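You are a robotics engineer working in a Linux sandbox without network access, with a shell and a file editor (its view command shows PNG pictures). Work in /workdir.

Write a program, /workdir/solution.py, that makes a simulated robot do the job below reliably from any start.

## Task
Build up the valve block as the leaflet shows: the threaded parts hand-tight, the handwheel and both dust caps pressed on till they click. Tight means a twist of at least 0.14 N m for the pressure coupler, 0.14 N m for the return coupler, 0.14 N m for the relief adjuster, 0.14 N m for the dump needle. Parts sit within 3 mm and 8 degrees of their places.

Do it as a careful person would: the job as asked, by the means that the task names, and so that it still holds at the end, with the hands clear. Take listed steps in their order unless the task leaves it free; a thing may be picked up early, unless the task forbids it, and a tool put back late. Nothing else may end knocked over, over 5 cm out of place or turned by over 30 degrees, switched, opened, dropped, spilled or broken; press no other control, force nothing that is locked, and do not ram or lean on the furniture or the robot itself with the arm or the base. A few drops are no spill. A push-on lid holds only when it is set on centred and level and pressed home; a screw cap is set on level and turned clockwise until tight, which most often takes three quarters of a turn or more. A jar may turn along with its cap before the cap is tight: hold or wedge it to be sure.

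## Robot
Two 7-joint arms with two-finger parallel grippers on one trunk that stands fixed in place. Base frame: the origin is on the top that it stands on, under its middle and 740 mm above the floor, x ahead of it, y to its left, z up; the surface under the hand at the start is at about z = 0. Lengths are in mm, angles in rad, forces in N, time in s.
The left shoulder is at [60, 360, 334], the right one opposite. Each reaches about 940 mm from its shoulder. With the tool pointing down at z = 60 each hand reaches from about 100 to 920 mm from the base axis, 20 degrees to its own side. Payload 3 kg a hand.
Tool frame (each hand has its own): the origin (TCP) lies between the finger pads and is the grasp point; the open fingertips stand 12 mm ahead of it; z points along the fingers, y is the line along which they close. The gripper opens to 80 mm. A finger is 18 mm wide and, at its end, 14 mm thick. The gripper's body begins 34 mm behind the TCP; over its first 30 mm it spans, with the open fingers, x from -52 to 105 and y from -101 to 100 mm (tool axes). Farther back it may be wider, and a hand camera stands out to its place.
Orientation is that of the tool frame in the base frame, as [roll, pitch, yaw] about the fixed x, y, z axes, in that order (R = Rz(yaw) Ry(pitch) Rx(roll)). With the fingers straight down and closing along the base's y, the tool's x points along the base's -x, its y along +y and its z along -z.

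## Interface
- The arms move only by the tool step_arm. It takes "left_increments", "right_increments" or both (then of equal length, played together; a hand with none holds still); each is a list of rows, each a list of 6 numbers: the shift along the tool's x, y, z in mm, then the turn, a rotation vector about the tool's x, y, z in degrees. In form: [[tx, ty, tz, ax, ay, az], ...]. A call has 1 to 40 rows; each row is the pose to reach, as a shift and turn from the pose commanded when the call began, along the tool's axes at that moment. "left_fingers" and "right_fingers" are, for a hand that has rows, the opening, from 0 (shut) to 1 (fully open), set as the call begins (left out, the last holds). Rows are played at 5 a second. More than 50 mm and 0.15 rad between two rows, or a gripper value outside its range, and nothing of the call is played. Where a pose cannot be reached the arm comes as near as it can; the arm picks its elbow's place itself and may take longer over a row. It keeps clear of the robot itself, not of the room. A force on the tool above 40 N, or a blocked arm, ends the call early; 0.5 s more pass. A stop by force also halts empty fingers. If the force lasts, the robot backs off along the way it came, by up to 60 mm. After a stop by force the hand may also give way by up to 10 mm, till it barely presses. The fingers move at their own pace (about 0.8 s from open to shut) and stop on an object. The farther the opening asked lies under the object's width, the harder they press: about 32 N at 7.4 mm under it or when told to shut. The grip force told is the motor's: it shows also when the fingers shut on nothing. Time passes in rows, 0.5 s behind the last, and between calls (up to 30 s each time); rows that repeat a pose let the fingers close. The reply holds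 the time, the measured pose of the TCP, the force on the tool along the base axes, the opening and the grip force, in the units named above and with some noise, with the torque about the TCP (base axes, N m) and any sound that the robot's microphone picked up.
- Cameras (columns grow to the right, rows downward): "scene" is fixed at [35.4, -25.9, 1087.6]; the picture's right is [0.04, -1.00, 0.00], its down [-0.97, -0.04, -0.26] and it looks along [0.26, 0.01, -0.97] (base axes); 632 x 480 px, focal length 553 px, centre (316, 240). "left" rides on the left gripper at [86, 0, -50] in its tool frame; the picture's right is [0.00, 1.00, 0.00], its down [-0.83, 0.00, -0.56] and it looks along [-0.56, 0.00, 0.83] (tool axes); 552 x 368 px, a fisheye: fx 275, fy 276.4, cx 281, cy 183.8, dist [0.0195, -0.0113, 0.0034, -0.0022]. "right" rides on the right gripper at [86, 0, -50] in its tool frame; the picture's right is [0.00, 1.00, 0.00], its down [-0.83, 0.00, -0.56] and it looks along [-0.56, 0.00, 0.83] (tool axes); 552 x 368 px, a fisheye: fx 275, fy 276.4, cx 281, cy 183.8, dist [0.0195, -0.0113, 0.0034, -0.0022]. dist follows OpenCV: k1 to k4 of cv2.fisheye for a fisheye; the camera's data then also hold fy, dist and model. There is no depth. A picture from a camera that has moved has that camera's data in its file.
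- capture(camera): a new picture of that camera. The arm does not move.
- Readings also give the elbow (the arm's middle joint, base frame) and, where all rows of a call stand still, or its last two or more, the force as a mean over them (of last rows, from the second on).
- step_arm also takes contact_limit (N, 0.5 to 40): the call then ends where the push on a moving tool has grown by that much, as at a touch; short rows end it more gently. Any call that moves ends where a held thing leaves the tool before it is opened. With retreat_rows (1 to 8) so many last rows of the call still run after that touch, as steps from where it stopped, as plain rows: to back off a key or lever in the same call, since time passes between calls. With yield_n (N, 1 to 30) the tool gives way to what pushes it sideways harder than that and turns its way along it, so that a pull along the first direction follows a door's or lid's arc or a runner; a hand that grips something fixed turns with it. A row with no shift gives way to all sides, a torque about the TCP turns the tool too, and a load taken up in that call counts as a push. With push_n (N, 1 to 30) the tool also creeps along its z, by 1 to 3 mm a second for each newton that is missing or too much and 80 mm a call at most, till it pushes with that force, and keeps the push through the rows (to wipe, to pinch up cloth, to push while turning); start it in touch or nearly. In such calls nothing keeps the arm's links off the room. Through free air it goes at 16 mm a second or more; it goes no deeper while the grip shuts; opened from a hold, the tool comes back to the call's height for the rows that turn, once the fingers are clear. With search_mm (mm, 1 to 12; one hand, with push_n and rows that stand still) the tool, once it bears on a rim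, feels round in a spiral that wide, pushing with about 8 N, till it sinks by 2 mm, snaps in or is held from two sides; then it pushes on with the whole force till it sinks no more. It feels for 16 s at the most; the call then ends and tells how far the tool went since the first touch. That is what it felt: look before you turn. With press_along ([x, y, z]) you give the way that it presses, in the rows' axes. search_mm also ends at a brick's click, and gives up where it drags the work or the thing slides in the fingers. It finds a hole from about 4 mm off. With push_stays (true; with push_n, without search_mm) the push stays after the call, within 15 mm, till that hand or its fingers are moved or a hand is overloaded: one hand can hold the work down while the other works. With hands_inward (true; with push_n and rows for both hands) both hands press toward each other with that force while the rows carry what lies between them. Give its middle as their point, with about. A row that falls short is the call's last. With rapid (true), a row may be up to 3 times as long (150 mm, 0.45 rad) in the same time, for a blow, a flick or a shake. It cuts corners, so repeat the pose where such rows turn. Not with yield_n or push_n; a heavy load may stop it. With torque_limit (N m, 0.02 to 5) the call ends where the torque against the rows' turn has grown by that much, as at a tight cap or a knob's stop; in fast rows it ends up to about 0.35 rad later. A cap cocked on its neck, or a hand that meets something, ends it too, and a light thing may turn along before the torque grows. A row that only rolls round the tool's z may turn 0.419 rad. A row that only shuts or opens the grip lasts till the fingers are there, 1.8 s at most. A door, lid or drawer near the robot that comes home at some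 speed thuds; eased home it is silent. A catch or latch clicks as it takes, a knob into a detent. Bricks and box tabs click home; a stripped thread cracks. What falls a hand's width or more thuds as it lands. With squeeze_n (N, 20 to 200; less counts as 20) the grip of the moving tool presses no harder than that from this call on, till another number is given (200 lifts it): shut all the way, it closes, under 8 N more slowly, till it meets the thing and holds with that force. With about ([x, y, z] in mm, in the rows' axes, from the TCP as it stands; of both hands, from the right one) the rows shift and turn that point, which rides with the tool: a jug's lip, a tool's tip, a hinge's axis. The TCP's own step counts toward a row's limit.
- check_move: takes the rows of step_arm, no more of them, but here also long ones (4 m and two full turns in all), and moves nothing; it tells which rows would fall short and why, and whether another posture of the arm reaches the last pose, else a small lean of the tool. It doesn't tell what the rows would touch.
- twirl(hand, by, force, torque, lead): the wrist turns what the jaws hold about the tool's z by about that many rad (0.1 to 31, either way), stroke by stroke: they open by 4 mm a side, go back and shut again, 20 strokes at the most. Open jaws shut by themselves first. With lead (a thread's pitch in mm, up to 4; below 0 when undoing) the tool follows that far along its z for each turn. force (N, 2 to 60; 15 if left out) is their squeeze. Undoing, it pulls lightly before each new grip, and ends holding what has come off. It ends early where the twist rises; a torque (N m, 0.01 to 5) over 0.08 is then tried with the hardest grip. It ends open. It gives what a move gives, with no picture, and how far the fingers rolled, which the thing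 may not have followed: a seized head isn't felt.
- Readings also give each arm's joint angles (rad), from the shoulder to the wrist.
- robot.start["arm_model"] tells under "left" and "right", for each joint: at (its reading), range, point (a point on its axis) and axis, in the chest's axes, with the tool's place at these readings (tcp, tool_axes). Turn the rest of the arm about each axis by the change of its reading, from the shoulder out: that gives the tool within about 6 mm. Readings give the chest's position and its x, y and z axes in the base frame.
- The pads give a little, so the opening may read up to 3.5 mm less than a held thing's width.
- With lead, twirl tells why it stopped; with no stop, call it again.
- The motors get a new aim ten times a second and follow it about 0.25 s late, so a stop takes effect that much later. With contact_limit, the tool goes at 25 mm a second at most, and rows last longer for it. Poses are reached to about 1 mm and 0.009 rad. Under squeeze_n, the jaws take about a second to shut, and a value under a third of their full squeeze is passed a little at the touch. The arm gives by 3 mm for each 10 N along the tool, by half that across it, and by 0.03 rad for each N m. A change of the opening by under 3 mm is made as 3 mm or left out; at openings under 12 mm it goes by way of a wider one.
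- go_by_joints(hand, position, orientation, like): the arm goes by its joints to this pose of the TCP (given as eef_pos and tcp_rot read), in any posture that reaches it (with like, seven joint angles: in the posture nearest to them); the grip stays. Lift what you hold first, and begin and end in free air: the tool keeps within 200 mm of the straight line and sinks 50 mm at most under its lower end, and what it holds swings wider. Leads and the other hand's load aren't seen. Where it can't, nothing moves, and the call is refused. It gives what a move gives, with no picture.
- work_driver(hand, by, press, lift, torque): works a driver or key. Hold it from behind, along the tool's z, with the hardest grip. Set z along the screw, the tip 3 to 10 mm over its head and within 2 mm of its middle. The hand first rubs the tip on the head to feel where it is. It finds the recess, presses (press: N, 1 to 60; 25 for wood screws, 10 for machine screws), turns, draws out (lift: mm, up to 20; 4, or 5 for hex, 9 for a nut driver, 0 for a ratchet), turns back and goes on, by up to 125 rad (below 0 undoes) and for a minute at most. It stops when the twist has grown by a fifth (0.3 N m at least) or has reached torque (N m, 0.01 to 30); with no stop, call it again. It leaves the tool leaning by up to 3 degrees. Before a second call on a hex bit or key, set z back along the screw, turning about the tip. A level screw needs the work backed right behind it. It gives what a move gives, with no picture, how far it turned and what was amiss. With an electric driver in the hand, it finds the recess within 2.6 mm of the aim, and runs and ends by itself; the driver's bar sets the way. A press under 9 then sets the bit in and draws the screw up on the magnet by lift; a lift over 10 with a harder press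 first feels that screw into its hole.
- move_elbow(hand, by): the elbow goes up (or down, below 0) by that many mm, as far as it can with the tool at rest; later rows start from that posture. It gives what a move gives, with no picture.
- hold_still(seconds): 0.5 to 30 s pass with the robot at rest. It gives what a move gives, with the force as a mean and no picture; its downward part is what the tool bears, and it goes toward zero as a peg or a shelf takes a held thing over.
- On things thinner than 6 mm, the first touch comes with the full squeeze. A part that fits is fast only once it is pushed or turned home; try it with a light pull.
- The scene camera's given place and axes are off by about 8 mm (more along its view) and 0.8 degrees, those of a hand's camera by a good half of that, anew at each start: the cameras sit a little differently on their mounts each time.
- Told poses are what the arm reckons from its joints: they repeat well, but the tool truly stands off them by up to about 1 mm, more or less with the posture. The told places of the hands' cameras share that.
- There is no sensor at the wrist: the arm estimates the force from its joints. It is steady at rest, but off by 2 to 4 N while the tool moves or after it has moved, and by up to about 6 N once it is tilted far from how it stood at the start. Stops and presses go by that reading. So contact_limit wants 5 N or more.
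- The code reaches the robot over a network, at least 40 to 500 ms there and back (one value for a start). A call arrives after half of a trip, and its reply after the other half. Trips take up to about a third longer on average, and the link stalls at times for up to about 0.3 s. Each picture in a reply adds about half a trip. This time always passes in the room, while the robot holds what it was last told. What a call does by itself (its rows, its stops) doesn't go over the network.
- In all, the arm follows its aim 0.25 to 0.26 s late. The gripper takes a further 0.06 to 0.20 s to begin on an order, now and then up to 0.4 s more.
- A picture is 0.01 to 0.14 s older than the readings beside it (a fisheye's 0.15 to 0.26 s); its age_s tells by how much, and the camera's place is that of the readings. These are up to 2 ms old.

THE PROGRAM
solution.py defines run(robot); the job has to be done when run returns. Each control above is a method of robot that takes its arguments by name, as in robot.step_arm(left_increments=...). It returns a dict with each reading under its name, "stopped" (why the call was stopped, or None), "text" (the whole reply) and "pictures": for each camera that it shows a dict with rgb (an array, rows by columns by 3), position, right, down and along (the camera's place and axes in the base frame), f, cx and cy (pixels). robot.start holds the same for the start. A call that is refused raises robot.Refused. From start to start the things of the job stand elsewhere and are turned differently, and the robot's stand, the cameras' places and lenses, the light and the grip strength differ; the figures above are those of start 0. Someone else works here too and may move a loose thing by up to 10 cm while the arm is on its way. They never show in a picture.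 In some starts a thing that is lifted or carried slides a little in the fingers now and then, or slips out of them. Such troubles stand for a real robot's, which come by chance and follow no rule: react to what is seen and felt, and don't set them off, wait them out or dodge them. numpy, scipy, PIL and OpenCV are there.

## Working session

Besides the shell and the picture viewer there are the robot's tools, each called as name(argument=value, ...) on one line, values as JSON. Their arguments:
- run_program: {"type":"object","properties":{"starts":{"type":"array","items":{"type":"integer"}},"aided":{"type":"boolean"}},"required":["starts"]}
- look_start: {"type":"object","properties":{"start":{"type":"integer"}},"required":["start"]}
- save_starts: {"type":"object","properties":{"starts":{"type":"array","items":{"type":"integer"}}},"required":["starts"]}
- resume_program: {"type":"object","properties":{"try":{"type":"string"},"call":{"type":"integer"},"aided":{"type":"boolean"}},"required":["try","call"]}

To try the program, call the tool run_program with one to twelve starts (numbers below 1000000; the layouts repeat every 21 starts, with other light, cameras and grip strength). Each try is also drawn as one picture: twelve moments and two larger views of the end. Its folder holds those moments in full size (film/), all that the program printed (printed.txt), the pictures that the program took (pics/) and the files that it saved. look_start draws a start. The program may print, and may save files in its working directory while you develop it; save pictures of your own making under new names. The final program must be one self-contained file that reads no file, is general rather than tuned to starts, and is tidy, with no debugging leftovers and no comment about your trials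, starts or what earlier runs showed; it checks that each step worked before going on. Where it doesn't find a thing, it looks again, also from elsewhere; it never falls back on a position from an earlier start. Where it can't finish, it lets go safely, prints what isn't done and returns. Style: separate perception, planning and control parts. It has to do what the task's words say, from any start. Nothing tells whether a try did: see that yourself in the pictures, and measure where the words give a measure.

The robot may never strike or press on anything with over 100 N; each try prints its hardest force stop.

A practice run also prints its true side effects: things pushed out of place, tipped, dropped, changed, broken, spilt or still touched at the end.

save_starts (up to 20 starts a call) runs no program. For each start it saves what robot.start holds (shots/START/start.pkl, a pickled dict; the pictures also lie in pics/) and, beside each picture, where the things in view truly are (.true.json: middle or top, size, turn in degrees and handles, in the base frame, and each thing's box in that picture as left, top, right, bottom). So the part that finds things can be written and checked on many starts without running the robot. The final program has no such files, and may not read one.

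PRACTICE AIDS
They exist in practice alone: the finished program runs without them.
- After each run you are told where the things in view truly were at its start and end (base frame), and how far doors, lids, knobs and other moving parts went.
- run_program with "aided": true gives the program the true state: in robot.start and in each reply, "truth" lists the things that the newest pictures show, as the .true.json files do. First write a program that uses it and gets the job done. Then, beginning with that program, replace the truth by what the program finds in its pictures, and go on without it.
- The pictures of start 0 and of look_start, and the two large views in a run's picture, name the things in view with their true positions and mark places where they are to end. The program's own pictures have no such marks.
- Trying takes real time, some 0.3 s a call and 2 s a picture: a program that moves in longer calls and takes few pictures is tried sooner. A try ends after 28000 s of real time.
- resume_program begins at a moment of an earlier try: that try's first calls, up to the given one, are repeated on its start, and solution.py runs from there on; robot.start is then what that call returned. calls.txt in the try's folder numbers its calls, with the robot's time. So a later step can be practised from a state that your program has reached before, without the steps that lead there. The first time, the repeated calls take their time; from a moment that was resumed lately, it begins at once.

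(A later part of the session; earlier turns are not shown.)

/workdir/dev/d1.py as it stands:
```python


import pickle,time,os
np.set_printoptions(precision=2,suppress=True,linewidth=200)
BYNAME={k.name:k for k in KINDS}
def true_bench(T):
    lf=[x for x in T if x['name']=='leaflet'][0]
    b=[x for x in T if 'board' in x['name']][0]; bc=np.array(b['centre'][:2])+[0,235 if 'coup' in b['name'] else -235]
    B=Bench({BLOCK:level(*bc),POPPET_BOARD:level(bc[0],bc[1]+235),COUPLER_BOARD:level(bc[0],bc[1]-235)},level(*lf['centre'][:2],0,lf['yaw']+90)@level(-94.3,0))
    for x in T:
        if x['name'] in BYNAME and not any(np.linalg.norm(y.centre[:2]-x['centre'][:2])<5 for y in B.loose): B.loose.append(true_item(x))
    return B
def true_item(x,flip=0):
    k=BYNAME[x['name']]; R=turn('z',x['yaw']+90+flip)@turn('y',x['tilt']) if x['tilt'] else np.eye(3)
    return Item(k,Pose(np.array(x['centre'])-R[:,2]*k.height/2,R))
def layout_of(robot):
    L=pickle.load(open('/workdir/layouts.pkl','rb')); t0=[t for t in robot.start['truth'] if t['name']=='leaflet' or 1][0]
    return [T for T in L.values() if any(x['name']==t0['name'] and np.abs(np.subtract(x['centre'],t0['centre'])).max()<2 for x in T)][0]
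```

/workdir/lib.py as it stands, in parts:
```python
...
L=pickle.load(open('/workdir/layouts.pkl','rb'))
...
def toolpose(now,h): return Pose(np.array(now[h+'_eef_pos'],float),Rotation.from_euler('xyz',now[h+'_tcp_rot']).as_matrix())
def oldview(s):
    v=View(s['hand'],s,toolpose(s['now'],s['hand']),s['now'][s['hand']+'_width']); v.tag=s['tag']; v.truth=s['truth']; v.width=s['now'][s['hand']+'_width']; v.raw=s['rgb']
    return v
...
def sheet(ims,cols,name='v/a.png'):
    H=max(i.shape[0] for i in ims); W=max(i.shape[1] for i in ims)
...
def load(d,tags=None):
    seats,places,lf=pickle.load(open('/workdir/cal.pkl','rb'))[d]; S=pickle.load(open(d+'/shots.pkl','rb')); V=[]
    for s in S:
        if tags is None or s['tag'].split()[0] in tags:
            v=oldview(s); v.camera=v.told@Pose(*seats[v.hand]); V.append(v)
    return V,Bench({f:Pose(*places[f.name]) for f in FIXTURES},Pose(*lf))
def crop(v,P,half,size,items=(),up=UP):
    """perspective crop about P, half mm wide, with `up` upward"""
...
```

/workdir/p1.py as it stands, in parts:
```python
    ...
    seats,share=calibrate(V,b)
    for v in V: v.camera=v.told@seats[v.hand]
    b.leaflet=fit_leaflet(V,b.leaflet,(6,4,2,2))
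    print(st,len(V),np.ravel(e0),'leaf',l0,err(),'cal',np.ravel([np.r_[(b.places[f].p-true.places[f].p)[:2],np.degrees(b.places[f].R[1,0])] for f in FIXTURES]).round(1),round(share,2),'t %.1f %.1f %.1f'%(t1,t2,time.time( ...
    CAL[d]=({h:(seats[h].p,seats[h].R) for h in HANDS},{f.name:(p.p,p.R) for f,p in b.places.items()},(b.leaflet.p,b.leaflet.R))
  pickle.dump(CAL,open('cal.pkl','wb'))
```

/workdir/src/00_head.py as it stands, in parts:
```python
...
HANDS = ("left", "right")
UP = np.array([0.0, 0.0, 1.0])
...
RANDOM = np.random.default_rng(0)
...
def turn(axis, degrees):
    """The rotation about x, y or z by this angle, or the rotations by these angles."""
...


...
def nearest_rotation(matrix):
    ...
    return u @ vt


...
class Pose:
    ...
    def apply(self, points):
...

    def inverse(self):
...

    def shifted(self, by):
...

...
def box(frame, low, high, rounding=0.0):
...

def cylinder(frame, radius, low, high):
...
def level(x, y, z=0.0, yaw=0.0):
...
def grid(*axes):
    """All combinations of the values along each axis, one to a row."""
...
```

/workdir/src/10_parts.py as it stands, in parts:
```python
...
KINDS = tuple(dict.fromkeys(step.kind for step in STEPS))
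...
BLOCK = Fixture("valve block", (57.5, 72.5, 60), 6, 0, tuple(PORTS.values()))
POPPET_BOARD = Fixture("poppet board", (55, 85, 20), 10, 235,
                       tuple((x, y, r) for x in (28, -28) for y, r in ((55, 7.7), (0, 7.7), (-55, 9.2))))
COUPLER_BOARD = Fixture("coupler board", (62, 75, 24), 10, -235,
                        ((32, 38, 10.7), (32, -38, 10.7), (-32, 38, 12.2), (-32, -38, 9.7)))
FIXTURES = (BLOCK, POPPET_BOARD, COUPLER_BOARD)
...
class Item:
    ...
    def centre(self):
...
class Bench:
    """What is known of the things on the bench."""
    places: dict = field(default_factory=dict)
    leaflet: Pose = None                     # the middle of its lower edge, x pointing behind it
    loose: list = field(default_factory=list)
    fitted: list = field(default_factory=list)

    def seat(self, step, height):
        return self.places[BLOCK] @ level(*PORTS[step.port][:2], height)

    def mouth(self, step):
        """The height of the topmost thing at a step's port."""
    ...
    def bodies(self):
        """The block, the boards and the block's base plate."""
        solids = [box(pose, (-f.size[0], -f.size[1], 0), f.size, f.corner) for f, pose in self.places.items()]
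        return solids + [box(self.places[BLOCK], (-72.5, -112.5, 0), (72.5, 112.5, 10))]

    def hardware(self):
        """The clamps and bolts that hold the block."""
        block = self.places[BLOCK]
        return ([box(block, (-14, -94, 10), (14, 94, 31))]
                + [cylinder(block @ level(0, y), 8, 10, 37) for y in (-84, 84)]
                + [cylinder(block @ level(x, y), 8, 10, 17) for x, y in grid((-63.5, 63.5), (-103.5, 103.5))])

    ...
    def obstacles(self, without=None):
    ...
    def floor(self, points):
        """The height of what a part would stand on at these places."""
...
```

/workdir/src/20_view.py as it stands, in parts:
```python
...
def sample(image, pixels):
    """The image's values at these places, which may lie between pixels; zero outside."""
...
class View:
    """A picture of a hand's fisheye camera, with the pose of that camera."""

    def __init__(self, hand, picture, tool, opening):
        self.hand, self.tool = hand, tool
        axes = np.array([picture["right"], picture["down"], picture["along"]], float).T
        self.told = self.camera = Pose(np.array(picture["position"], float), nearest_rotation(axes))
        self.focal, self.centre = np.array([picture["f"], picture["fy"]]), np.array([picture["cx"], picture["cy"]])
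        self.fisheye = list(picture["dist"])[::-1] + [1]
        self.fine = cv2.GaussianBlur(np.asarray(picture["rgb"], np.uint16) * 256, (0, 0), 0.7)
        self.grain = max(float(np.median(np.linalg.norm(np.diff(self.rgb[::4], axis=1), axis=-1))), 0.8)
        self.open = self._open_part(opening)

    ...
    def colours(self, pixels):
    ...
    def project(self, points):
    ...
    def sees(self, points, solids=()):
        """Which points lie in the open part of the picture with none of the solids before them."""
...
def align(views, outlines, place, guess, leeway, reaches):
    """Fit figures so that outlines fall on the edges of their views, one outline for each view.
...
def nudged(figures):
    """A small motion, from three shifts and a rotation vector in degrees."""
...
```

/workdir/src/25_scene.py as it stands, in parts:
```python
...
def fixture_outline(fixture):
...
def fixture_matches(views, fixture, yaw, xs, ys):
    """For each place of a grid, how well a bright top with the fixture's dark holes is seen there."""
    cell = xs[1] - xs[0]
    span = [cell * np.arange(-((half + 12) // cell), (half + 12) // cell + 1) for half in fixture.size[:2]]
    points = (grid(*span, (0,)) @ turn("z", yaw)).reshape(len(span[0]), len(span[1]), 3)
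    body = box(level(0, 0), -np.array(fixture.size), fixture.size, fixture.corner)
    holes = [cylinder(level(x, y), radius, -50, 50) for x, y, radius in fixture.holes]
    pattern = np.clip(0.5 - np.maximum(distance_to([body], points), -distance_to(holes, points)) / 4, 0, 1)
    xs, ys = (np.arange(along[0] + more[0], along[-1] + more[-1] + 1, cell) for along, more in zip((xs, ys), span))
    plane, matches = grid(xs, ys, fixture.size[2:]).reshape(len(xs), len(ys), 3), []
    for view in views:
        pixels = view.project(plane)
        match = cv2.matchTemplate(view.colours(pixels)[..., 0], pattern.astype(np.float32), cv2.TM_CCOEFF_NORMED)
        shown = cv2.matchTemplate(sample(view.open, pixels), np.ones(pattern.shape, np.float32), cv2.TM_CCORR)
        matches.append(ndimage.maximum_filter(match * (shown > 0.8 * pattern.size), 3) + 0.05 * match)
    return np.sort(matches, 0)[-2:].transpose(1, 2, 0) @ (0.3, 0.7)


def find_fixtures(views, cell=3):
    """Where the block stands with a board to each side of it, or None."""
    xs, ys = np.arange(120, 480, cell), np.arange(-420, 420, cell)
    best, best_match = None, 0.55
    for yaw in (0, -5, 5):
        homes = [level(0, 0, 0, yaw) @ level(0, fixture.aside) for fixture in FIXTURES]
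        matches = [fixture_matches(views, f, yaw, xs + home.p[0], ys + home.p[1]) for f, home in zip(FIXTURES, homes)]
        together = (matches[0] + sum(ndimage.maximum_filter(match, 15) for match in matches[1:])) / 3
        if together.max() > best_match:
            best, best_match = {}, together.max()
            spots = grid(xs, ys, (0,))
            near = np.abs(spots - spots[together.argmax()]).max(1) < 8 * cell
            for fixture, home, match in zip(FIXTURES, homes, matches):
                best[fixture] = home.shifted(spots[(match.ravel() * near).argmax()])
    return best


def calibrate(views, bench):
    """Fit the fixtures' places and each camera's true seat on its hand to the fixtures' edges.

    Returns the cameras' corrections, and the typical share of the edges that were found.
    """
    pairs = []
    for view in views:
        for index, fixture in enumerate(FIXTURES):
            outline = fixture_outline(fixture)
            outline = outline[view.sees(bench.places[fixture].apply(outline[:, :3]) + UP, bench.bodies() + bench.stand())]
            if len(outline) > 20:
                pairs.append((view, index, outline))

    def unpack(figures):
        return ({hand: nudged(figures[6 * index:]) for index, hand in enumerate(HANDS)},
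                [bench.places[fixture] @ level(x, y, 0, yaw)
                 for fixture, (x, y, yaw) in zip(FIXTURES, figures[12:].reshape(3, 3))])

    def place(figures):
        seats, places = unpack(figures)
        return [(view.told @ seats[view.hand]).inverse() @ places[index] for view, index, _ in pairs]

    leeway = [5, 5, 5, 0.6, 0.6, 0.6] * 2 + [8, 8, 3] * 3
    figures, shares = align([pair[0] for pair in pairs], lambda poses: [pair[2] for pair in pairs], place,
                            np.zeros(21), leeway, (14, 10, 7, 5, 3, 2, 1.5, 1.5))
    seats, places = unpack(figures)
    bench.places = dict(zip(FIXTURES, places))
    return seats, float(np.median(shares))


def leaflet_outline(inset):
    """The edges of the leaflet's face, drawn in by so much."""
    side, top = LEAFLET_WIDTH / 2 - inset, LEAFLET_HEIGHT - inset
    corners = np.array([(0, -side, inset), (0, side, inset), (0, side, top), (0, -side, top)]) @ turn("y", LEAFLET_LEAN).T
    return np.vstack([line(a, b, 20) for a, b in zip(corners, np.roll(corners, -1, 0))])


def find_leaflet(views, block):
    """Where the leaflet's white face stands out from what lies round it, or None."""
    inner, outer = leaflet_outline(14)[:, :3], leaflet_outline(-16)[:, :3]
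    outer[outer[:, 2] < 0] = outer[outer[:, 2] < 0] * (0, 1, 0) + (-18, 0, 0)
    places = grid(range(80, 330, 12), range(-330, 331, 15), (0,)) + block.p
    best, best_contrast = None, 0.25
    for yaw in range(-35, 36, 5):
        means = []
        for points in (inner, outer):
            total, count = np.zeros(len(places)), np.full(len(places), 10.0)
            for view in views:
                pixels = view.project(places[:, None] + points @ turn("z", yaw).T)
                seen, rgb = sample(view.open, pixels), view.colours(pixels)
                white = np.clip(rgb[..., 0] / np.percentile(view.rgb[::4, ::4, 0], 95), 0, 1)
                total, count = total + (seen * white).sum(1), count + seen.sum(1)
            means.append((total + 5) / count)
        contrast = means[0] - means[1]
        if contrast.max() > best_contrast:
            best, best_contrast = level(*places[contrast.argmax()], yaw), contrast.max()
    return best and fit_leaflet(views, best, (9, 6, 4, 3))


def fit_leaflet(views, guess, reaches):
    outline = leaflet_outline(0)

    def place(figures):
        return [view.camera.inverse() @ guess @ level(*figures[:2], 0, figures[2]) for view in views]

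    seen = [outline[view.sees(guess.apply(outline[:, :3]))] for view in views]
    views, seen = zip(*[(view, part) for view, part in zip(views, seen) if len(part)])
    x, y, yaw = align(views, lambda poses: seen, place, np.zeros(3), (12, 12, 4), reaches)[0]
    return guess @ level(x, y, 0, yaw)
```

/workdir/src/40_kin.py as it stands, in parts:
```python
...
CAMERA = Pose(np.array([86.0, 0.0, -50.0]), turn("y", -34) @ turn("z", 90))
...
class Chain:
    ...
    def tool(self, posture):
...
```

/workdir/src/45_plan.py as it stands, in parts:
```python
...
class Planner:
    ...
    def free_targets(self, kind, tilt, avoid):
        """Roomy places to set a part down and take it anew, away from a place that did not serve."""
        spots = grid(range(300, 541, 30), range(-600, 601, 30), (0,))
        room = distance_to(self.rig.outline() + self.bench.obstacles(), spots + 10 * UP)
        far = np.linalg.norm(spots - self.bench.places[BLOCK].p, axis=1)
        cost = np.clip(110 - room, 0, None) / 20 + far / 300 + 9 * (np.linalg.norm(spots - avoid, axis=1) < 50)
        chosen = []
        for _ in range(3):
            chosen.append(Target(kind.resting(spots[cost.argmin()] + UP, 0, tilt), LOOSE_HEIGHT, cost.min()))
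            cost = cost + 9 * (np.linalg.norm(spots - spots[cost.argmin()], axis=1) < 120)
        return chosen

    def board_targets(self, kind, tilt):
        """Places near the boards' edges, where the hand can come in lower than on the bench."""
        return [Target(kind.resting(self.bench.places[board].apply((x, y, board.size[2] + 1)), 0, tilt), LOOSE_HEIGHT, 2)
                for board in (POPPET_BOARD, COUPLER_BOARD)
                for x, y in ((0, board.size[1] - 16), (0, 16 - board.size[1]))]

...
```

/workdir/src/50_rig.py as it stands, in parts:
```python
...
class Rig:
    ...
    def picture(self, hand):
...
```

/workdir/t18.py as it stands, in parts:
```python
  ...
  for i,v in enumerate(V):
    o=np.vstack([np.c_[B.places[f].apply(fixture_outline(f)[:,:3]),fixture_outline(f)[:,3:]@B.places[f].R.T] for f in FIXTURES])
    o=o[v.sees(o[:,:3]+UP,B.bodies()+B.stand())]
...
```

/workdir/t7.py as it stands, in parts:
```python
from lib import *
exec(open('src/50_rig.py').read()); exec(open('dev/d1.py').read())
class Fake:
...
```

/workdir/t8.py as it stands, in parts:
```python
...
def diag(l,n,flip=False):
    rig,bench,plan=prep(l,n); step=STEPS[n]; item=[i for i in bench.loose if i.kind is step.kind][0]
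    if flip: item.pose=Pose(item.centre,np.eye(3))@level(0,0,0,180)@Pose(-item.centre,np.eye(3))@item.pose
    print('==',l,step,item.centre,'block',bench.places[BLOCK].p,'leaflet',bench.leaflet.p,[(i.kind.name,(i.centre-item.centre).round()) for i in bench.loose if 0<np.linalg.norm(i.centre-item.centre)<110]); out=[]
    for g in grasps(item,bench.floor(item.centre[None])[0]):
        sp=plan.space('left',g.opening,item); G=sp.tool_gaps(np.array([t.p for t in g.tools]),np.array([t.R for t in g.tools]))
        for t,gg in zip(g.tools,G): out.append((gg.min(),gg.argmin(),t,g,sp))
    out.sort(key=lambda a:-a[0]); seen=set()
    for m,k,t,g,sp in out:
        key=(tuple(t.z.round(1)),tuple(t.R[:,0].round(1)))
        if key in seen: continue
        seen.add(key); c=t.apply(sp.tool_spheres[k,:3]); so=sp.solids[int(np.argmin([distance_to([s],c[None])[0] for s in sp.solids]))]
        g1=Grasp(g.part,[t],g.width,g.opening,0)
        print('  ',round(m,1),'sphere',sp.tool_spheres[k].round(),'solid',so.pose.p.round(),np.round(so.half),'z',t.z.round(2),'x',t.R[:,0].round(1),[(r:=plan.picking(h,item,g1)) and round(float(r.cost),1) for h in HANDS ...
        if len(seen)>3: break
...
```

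```bash
cd /workdir && python - <<'E'
s=open('src/20_view.py').read()
s=s.replace('''    def __init__(self, hand, picture, tool, opening):
        self.hand, self.tool = hand, tool
        axes = np.array([picture["right"], picture["down"], picture["along"]], float).T
        self.told = self.camera = Pose(np.array(picture["position"], float), nearest_rotation(axes))
''','''    def __init__(self, hand, picture, tool, mount, opening):
        self.hand, self.tool, self.camera = hand, tool, tool @ mount
''')
open('src/20_view.py','w').write(s)
s=open('src/25_scene.py').read()
a=s.index('def calibrate'); b=s.index('def leaflet_outline')
s=s[:a]+'''def seen_outline(view, bench, fixture):
    outline = fixture_outline(fixture)
    return outline[view.sees(bench.places[fixture].apply(outline[:, :3]) + UP, bench.obstacles())]


def calibrate(views, bench):
    """Fit the fixtures' places and the views' cameras to the fixtures' edges, and correct both.

    Returns for each hand the error of its told place and of its camera's mount, and the typical
    share of the edges that were found.
    """
    pairs = [(view, fixture, seen_outline(view, bench, fixture)) for view in views for fixture in FIXTURES]
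    pairs = [pair for pair in pairs if len(pair[2]) > 20]

    def unpack(figures):
        return ({hand: (part[6:], nudged(part)) for hand, part in zip(HANDS, figures[:18].reshape(2, 9))},
                {fixture: bench.places[fixture] @ level(x, y, 0, yaw)
                 for fixture, (x, y, yaw) in zip(FIXTURES, figures[18:].reshape(3, 3))})

    def corrected(view, errors):
        return view.camera.shifted(errors[view.hand][0]) @ errors[view.hand][1]

    def place(figures):
        errors, places = unpack(figures)
        return [corrected(view, errors).inverse() @ places[fixture] for view, fixture, _ in pairs]

    leeway = [5, 5, 6, 0.6, 0.6, 0.6, 0.5, 0.5, 0.1] * 2 + [8, 8, 3] * 3
    figures, shares = align([pair[0] for pair in pairs], lambda poses: [pair[2] for pair in pairs], place,
                            np.zeros(27), leeway, (14, 10, 7, 5, 3, 2, 1.5, 1.5))
    errors, bench.places = unpack(figures)
    for view in views:
        view.camera = corrected(view, errors)
    return errors, float(np.median(shares))


'''+s[b:]
open('src/25_scene.py','w').write(s)
s=open('lib.py').read()
s=s.replace("v=View(s['hand'],s,toolpose(s['now'],s['hand']),s['now'][s['hand']+'_width'])","v=View(s['hand'],s,toolpose(s['now'],s['hand']),CAMERA,s['now'][s['hand']+'_width'])")
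s=s.replace("v.camera=v.told@Pose(*seats[v.hand])","v.tool=v.tool.shifted(seats[v.hand][0]); v.camera=v.tool@CAMERA@Pose(*seats[v.hand][1:])")
open('lib.py','w').write(s)
s=open('p1.py').read()
s=s.replace("    for v in V: v.camera=v.told@seats[v.hand]\n","").replace("(seats[h].p,seats[h].R)","(seats[h][0],seats[h][1].p,seats[h][1].R)").replace("round(share,2),","round(share,2),np.r_[seats['left'][0],seats['right'][0]].round(1),").replace("np.ravel(e0),'leaf',l0,","'leaf',")
open('p1.py','w').write(s)
s=open('src/10_parts.py').read()
s=s.replace('''        return ([box(block, (-14, -94, 10), (14, 94, 31))]
                + [cylinder(block @ level(0, y), 8, 10, 37) for y in (-84, 84)]
                + [cylinder(block @ level(x, y), 8, 10, 17) for x, y in grid((-63.5, 63.5), (-103.5, 103.5))])''','''        return ([box(block, (-12.5, -95, 10), (12.5, 95, 27))]
                + [cylinder(block @ level(0, y), 6, 10, 33) for y in (-83.5, 83.5)]
                + [cylinder(block @ level(x, y), 7, 10, 16) for x, y in grid((-63.5, 63.5), (-103.5, 103.5))])''')
open('src/10_parts.py','w').write(s)
E
OMP_NUM_THREADS=1 python p1.py; sed -i '/^V,B=load/,$d' t18.py;  OMP_NUM_THREADS=1 python t18.py
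```

```text
1 18 leaf [ 0.1 -0.   0.2] cal [ 0.2  0.1 -0.   0.   0.1  0.   0.4 -0.1  0.1] 0.98 [-0.4 -0.1  0.1  0.4  0.1  0.2] t 0.3 1.1 1.9
10 17 leaf [ 0.9 -1.   0.3] cal [ 0.   0.1 -0.1  0.   0.1  0.   0.   0.  -0.1] 0.99 [ 0.   0.1  0.1  0.  -0.   0. ] t 0.3 1.1 1.9
21 18 leaf [ 1.  -0.9  0.1] cal [ 0.2  0.1 -0.   0.2  0.1 -0.   0.3 -0.1  0. ] 1.0 [ 0.  -0.   0.1 -0.1  0.  -0.1] t 0.3 1.1 1.9
25 18 leaf [ 0.2 -0.3  0.5] cal [-0.3  0.3 -0.  -0.3  0.2 -0.  -0.4 -0.1 -0. ] 0.99 [ 0.4 -0.2 -0.1 -0.4  0.2  0.2] t 0.2 1.1 2.2
29 17 leaf [-0.4  0.8 -0. ] cal [ 0.   0.  -0.   0.1 -0.  -0.   0.1  0.   0. ] 0.99 [-0.  -0.1 -0.1 -0.   0.1 -0.1] t 0.3 1.1 2.0
30 16 leaf [ 1.4 -1.5  0.7] cal [ 0.3  0.2  0.   0.1  0.1 -0.   0.2 -0.2 -0.1] 0.99 [ 0.   0.1  0.   0.  -0.1  0. ] t 0.2 1.1 1.8
32 17 leaf [ 0.4 -0.5  0.2] cal [0.  0.3 0.  0.  0.2 0.  0.2 0.3 0.1] 0.99 [ 0.1  0.1  0.1 -0.1 -0.1  0. ] t 0.3 1.1 2.0
33 17 leaf [ 1.2  0.2 -0.4] cal [ 0.   0.  -0.   0.2 -0.2 -0.1  0.1 -0.3  0. ] 1.0 [-0.2  0.2  0.1  0.2 -0.2  0.1] t 0.3 1.1 1.9
34 16 leaf [-0.2 -0.5 -0.1] cal [-0.2  0.4 -0.  -0.   0.2 -0.  -0.2  0.2 -0.1] 0.99 [ 0.3 -0.2 -0.  -0.3  0.3  0.1] t 0.3 1.0 1.7
35 18 leaf [ 0.8 -0.3  0.5] cal [10.6  0.1 -0.1  0.2  0.2 -0.   0.3  0.2 -0. ] 0.96 [ 0.   0.2 -0.  -0.  -0.2  0.1] t 0.3 1.0 1.8
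36 17 leaf [ 9.3 -6.5  2.4] cal [ 0.3 -0.6  0.   0.2 -0.7 -0.   0.2 -0.9 -0. ] 0.93 [-0.1 -0.1 -0.1  0.1  0.1 -0.1] t 0.3 1.0 2.0
38 18 leaf [1.2 1.  0.3] cal [ 0.4  0.1  0.1  0.4  0.   0.   0.6 -0.1  0. ] 0.99 [-0.3 -0.1 -0.1  0.3  0.2 -0.1] t 0.3 1.2 2.1
40 17 leaf [ 0.6 -0.4  0.1] cal [ 0.2  0.1 -0.   0.1  0.1 -0.   0.2 -0.  -0. ] 0.98 [-0.1 -0.1  0.1  0.   0.1  0.2] t 0.3 1.1 1.8
41 18 leaf [ 0.7  0.9 -0.1] cal [ 0.3  0.1 -0.1  0.4  0.1 -0.   0.2 -0.1  0. ] 0.99 [-0.   0.   0.1  0.  -0.   0. ] t 0.2 1.0 1.8
runs/014_start1 0lov:0.2 1lov:0.3 2rov:0.2 3rov:0.3 4lca:0.3 5lca:0.5 6lca:0.3 7lca:0.3 8lca:0.3 9lca:0.5 10lca:0.3 11rca:0.7 12rca:0.3 13rca:0.4 14rca:0.3 15rca:0.3 16rca:0.4 17rca:0.3 19rsu:0.3 22rsu:0.4 24rsu:0.3 25rsu:0.3 26rsu:0.3 27rsu:0.3 29lsu:0.2 30lsu:0.5 31lsu:0.3 33lsu:0.6 34lsu:0.2 37lcl:0.2 38lcl:0.5 40lcl:0.8 41rcl:0.5 42rlo:0.7 43rcl:0.3 44rcl:0.5 45rlo:0.3 47rcl:0.4 48rlo:0.4 49rcl:0.3 50rcl:0.4 51rcl:0.4 52rcl:0.4 53rlo:0.2 54rcl:0.6 55rcl:0.3 56rlo:0.4 57rcl:0.3 58rcl:0.5 59llo:0.5 60lcl:0.4 61lcl:0.4 62llo:0.6 63lcl:0.6 65lcl:0.3 66lcl:0.3 67llo:0.5 72rcl:0.3
runs/015_start35 0lov:0.0 1lov:1.9 2rov:0.1 3rov:2.3 4lca:2.1? 5lca:0.4 6lca:0.2 7lca:0.7 8lca:0.2 9lca:0.3 10lca:0.8 11rca:0.7 12rca:0.4 13rca:0.3 14rca:0.5 15rca:1.2? 16rca:0.1 17rca:0.3 18rsu:0.5 19rsu:0.8 20rsu:2.3? 21rsu:4.0 22rsu:0.5 23rsu:0.5 24rsu:0.4 25rsu:0.4 26rsu:0.7 27rsu:4.4? 28rsu:0.2 29rsu:0.6 30rsu:0.2 31rcl:0.9 32rcl:0.8 35lcl:0.3 36llo:0.3 37rcl:4.7 41lcl:0.4 42llo:0.4 43lcl:0.4? 44lcl:1.0 45llo:2.0? 46lcl:1.4 47lcl:7.9 48llo:0.7 49lcl:0.3 50lcl:0.9 51llo:0.2 52lcl:0.6 53llo:0.7 54rcl:0.5 55rlo:1.2 56rcl:0.6 57rcl:0.7 58rlo:0.7 59rcl:0.5 60rcl:0.5
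runs/015_start30 0lov:0.1 1lov:0.2 2rov:0.3 3rov:0.3 4lca:0.1 5lca:0.2 6lca:0.2 7lca:0.4 8lca:0.2 9rca:0.2 10rca:0.2 11rca:0.4 12rca:0.4 13rca:0.2 14rca:0.2 15rca:0.1 16rsu:0.3 17rsu:0.2 19rsu:0.2 20rsu:0.3 21rsu:0.3 22rsu:0.4 23rsu:0.3 24rsu:0.2 25rsu:0.2 31lsu:0.2 32lsu:0.2 33lsu:0.5 34lsu:0.5 36lcl:0.6 38rcl:0.7 39rcl:0.3 40rlo:0.5 41rcl:0.5 42rcl:0.5 44lcl:0.5 45lcl:0.6 46llo:0.4 47rcl:0.5 48rcl:0.5 50rcl:0.4 51rcl:0.7 52llo:0.7 53rcl:0.3 56rcl:0.3 58rlo:0.1 59rcl:0.6 62rcl:0.3 63rcl:0.5 64rlo:0.3 65rcl:0.3 66rcl:0.3
```

```bash
cd /workdir && python - <<'E'
s=open('src/25_scene.py').read()
a=s.index('def find_fixtures'); b=s.index('def leaflet_outline')
s=s[:a]+'''def find_block(views, cell=3):
    """Where the block stands with a board to each side of it, or None."""
    xs, ys = np.arange(120, 480, cell), np.arange(-420, 420, cell)
    best, best_match = None, 0.5
    for yaw in (0, -5, 5):
        shifts = [turn("z", yaw) @ (0, fixture.aside, 0) for fixture in FIXTURES]
        match = np.mean([fixture_matches(views, fixture, yaw, xs + shift[0], ys + shift[1])
                         for fixture, shift in zip(FIXTURES, shifts)], 0)
        if match.max() > best_match:
            best, best_match = level(*grid(xs, ys)[match.argmax()], 0, yaw), match.max()
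    return best


def seen_outline(view, bench, fixtures=FIXTURES):
    """The fixtures' edges, in the block's frame, that a view shows."""
    outline = np.vstack([fixture_outline(fixture) + (0, fixture.aside, 0, 0, 0, 0) for fixture in fixtures])
    return outline[view.sees(bench.block.apply(outline[:, :3]) + UP, bench.obstacles())]


def calibrate(views, bench, mounts):
    """Correct the block's place and the cameras' mounts, so that the fixtures' edges fit all views.

    Returns the typical share of the edges that were found.
    """
    outlines = [seen_outline(view, bench) for view in views]

    def unpack(figures):
        return (bench.block @ level(*figures[:2], 0, figures[2]),
                {hand: mounts[hand] @ nudged(part) for hand, part in zip(HANDS, figures[3:].reshape(2, 6))})

    def place(figures):
        block, trial = unpack(figures)
        return [(view.tool @ trial[view.hand]).inverse() @ block for view in views]

    leeway = [8, 8, 3] + [5, 5, 6, 0.6, 0.6, 0.6] * 2
    figures, shares = align(views, lambda poses: outlines, place, np.zeros(15), leeway, (14, 10, 7, 5, 3, 2, 1.5, 1.5))
    bench.block, corrected = unpack(figures)
    mounts.update(corrected)
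    for view in views:
        view.camera = view.tool @ mounts[view.hand]
    return float(np.median(shares))


'''+s[b:]
s=s.replace('''        matches.append(ndimage.maximum_filter(match * (shown > 0.8 * pattern.size), 3) + 0.05 * match)''','''        matches.append(ndimage.maximum_filter(match * (shown > 0.8 * pattern.size), 5) + 0.2 * match)''')
s=s.replace('''def find_leaflet(views, block):''','''def find_leaflet(views, block):''').replace('''    best, best_contrast = None, 0.25
''','''    best, best_contrast = None, 0.25
    whites = [np.percentile(view.rgb[::4, ::4, 0], 95) for view in views]
''').replace('''            for view in views:
                pixels = view.project(places''','''            for view, white in zip(views, whites):
                pixels = view.project(places''').replace('''                seen, rgb = sample(view.open, pixels), view.colours(pixels)
                white = np.clip(rgb[..., 0] / np.percentile(view.rgb[::4, ::4, 0], 95), 0, 1)
                total, count = total + (seen * white).sum(1), count + seen.sum(1)''','''                seen, brightness = sample(view.open, pixels), np.minimum(view.colours(pixels)[..., 0] / white, 1)
                total, count = total + (seen * brightness).sum(1), count + seen.sum(1)''')
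s=s.replace('''    views, seen = zip(*[(view, part) for view, part in zip(views, seen) if len(part)])
''','')
open('src/25_scene.py','w').write(s)
s=open('src/10_parts.py').read()
s=s.replace('''    places: dict = field(default_factory=dict)
''','''    block: Pose = None
''').replace('''    def seat(self, step, height):
        return self.places[BLOCK] @''','''    def place(self, fixture):
        return self.block @ level(0, fixture.aside)

    def seat(self, step, height):
        return self.block @''').replace('''box(pose, (-f.size[0], -f.size[1], 0), f.size, f.corner) for f, pose in self.places.items()]''','''box(self.place(f), (-f.size[0], -f.size[1], 0), f.size, f.corner) for f in FIXTURES]''')
s=s.replace('''        block = self.places[BLOCK]
        return ([box(block, (-12.5''','''        block = self.block
        return ([box(block, (-12.5''').replace('''        block = self.places[BLOCK]
        return [box(block, (410, -900, 0), (900, -190, 720)), box(block, (-400, -2000, 0), (500, -950, 320))]''','''        return [box(self.block, (410, -900, 0), (900, -190, 720)), box(self.block, (-400, -2000, 0), (500, -950, 320))]''').replace('self.places[BLOCK]','self.block')
open('src/10_parts.py','w').write(s)
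s=open('src/45_plan.py').read()
s=s.replace('self.bench.places[BLOCK]','self.bench.block').replace('self.bench.places[board]','self.bench.place(board)')
open('src/45_plan.py','w').write(s)
s=open('dev/d1.py').read()
s=s.replace("{BLOCK:level(*bc),POPPET_BOARD:level(bc[0],bc[1]+235),COUPLER_BOARD:level(bc[0],bc[1]-235)}","level(*bc)")
open('dev/d1.py','w').write(s)
s=open('lib.py').read()
s=s.replace("v.tool=v.tool.shifted(seats[v.hand][0]); v.camera=v.tool@CAMERA@Pose(*seats[v.hand][1:])","v.camera=v.tool@Pose(*seats[v.hand])").replace("{f:Pose(*places[f.name]) for f in FIXTURES}","Pose(*places)")
open('lib.py','w').write(s)
E
sed -i 's/bench.places\[BLOCK\]/bench.block/' t8.py; sed -i 's/B.places\[f\]/B.place(f)/g' t18.py
cat > p1.py <<'E'
from t7 import *
RUNS=sorted(glob.glob('runs/014*')+glob.glob('runs/015*'))
if __name__=='__main__':
  CAL={}
  for d in RUNS:
    st=int(d.split('start')[1]); S=pickle.load(open(d+'/shots.pkl','rb')); true=true_bench(L[st%21]); t=time.time()
    V=[oldview(s) for s in S if s['tag']=='overview']; b=Bench(); mounts={h:CAMERA for h in HANDS}
    b.block=find_block(V)
    if not b.block: print(st,len(V),'missing'); continue
    e0=(b.block.p-true.block.p)[:2].round(); t1=time.time()-t
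    b.leaflet=find_leaflet(V,b.block); 
    err=lambda: np.r_[(true.leaflet.inverse()@b.leaflet).p[:2],np.degrees((true.leaflet.inverse()@b.leaflet).R[1,0])].round(1)
    l0=err(); t2=time.time()-t
    V+=[oldview(s) for s in S if s['tag']=='calib']
    share=calibrate(V,b,mounts)
    b.leaflet=find_leaflet(V,b.block)
    print(st,len(V),e0,'leaf',l0,err(),'cal',np.r_[(b.block.p-true.block.p)[:2],np.degrees(b.block.R[1,0])].round(1),round(share,2),'t %.1f %.1f %.1f'%(t1,t2,time.time()-t))
    CAL[d]=({h:(mounts[h].p,mounts[h].R) for h in HANDS},(b.block.p,b.block.R),(b.leaflet.p,b.leaflet.R))
  pickle.dump(CAL,open('cal.pkl','wb'))
E
OMP_NUM_THREADS=1 python p1.py
```

```text
1 18 [1. 0.] leaf [ 1.7 -6.2  0.3] [-0.2 -0.2  0. ] cal [0.2 0.  0. ] 0.94 t 0.3 0.9 4.7
10 17 [4. 0.] leaf [5.6 0.5 0.8] [-0.2 -2.3  0.9] cal [ 0.   0.1 -0. ] 0.98 t 0.3 1.0 4.5
21 18 [-5.  2.] leaf [-5.1  3.6 -0. ] [ 0.8 -0.8  0.1] cal [0.2 0.  0. ] 0.99 t 0.3 1.0 4.1
25 18 [1. 2.] leaf [-0.3 -0.1  0.5] [-0.1 -0.8  0.6] cal [-0.3  0.1  0. ] 0.92 t 0.2 0.8 4.4
29 17 [-5. -5.] leaf [ 2.1 -1.6  0.2] [-0.1  0.5  0.1] cal [0.1 0.  0. ] 0.97 t 0.3 1.0 4.1
30 16 [6. 2.] leaf [ 6.8 -2.8  2.3] [ 0.9 -0.9  0.6] cal [0.2 0.1 0. ] 0.99 t 0.3 1.0 4.0
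32 17 [-2.  1.] leaf [-2.2  0.7 -0.3] [ 0.3 -0.5  0.2] cal [0.1 0.3 0. ] 0.98 t 0.3 1.1 4.5
33 17 [-2. -2.] leaf [ 1.4 -0.7 -0.3] [ 1.2  0.5 -0.5] cal [ 0.  -0.1 -0. ] 0.98 t 0.3 1.0 4.5
34 16 [0. 2.] leaf [13.2  1.1  1.3] [-0.2 -0.5 -0.1] cal [-0.1  0.3 -0. ] 0.95 t 0.3 1.0 4.5
35 18 [-2. -1.] leaf [-4.9 -2.1  0.3] [ 0.5 -0.2  0.3] cal [ 0.2  0.3 -0. ] 0.97 t 0.3 1.0 4.5
36 17 [-2. -3.] leaf [16.1 -6.5  1.3] [ 0.5 -2.   0.2] cal [ 0.2 -0.7 -0. ] 0.92 t 0.3 1.0 4.3
38 18 [-2. -1.] leaf [3.6 8.4 0.2] [1.2 0.6 0.2] cal [ 0.4 -0.   0. ] 0.95 t 0.2 0.9 4.6
40 17 [-2.  0.] leaf [-1.3 -1.3  0.3] [ 0.6 -0.5  0.1] cal [0.2 0.1 0. ] 0.96 t 0.3 0.9 4.8
41 18 [1. 3.] leaf [ 0.3  3.  -0.5] [ 0.6  0.9 -0.1] cal [ 0.3  0.  -0. ] 0.98 t 0.3 1.1 4.9
```

```bash
cd /workdir && cat > p2.py <<'E'
from p1 import *
rows={k.name:[] for k in KINDS}
for d in RUNS:
    st=int(d.split('start')[1]); V,B=load(d,('close',)); seen=set()
    for v in V:
        name=' '.join(v.tag.split()[2:]); n=int(v.tag.split()[1])
        it=sorted(true_bench(L[st%21]).loose,key=lambda i:-i.centre[1])[n] if st%21!=17 else None
        if it is None or it.kind.name!=name or n in seen or not v.sees(it.centre[None]+UP*5)[0]: continue
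        seen.add(n); rows[name].append((it.tilt+B.floor(it.centre[None])[0]+RANDOM.random(),crop(v,it.centre,38,160)))
ims=[]
for k in rows:
    r=sorted(rows[k],key=lambda a:-a[0])[:10]; ims+=[a[1] for a in r]+[r[0][1]*0]*(10-len(r))
sheet(ims,10)
E
OMP_NUM_THREADS=1 python p2.py
```

```text
(no output)
```

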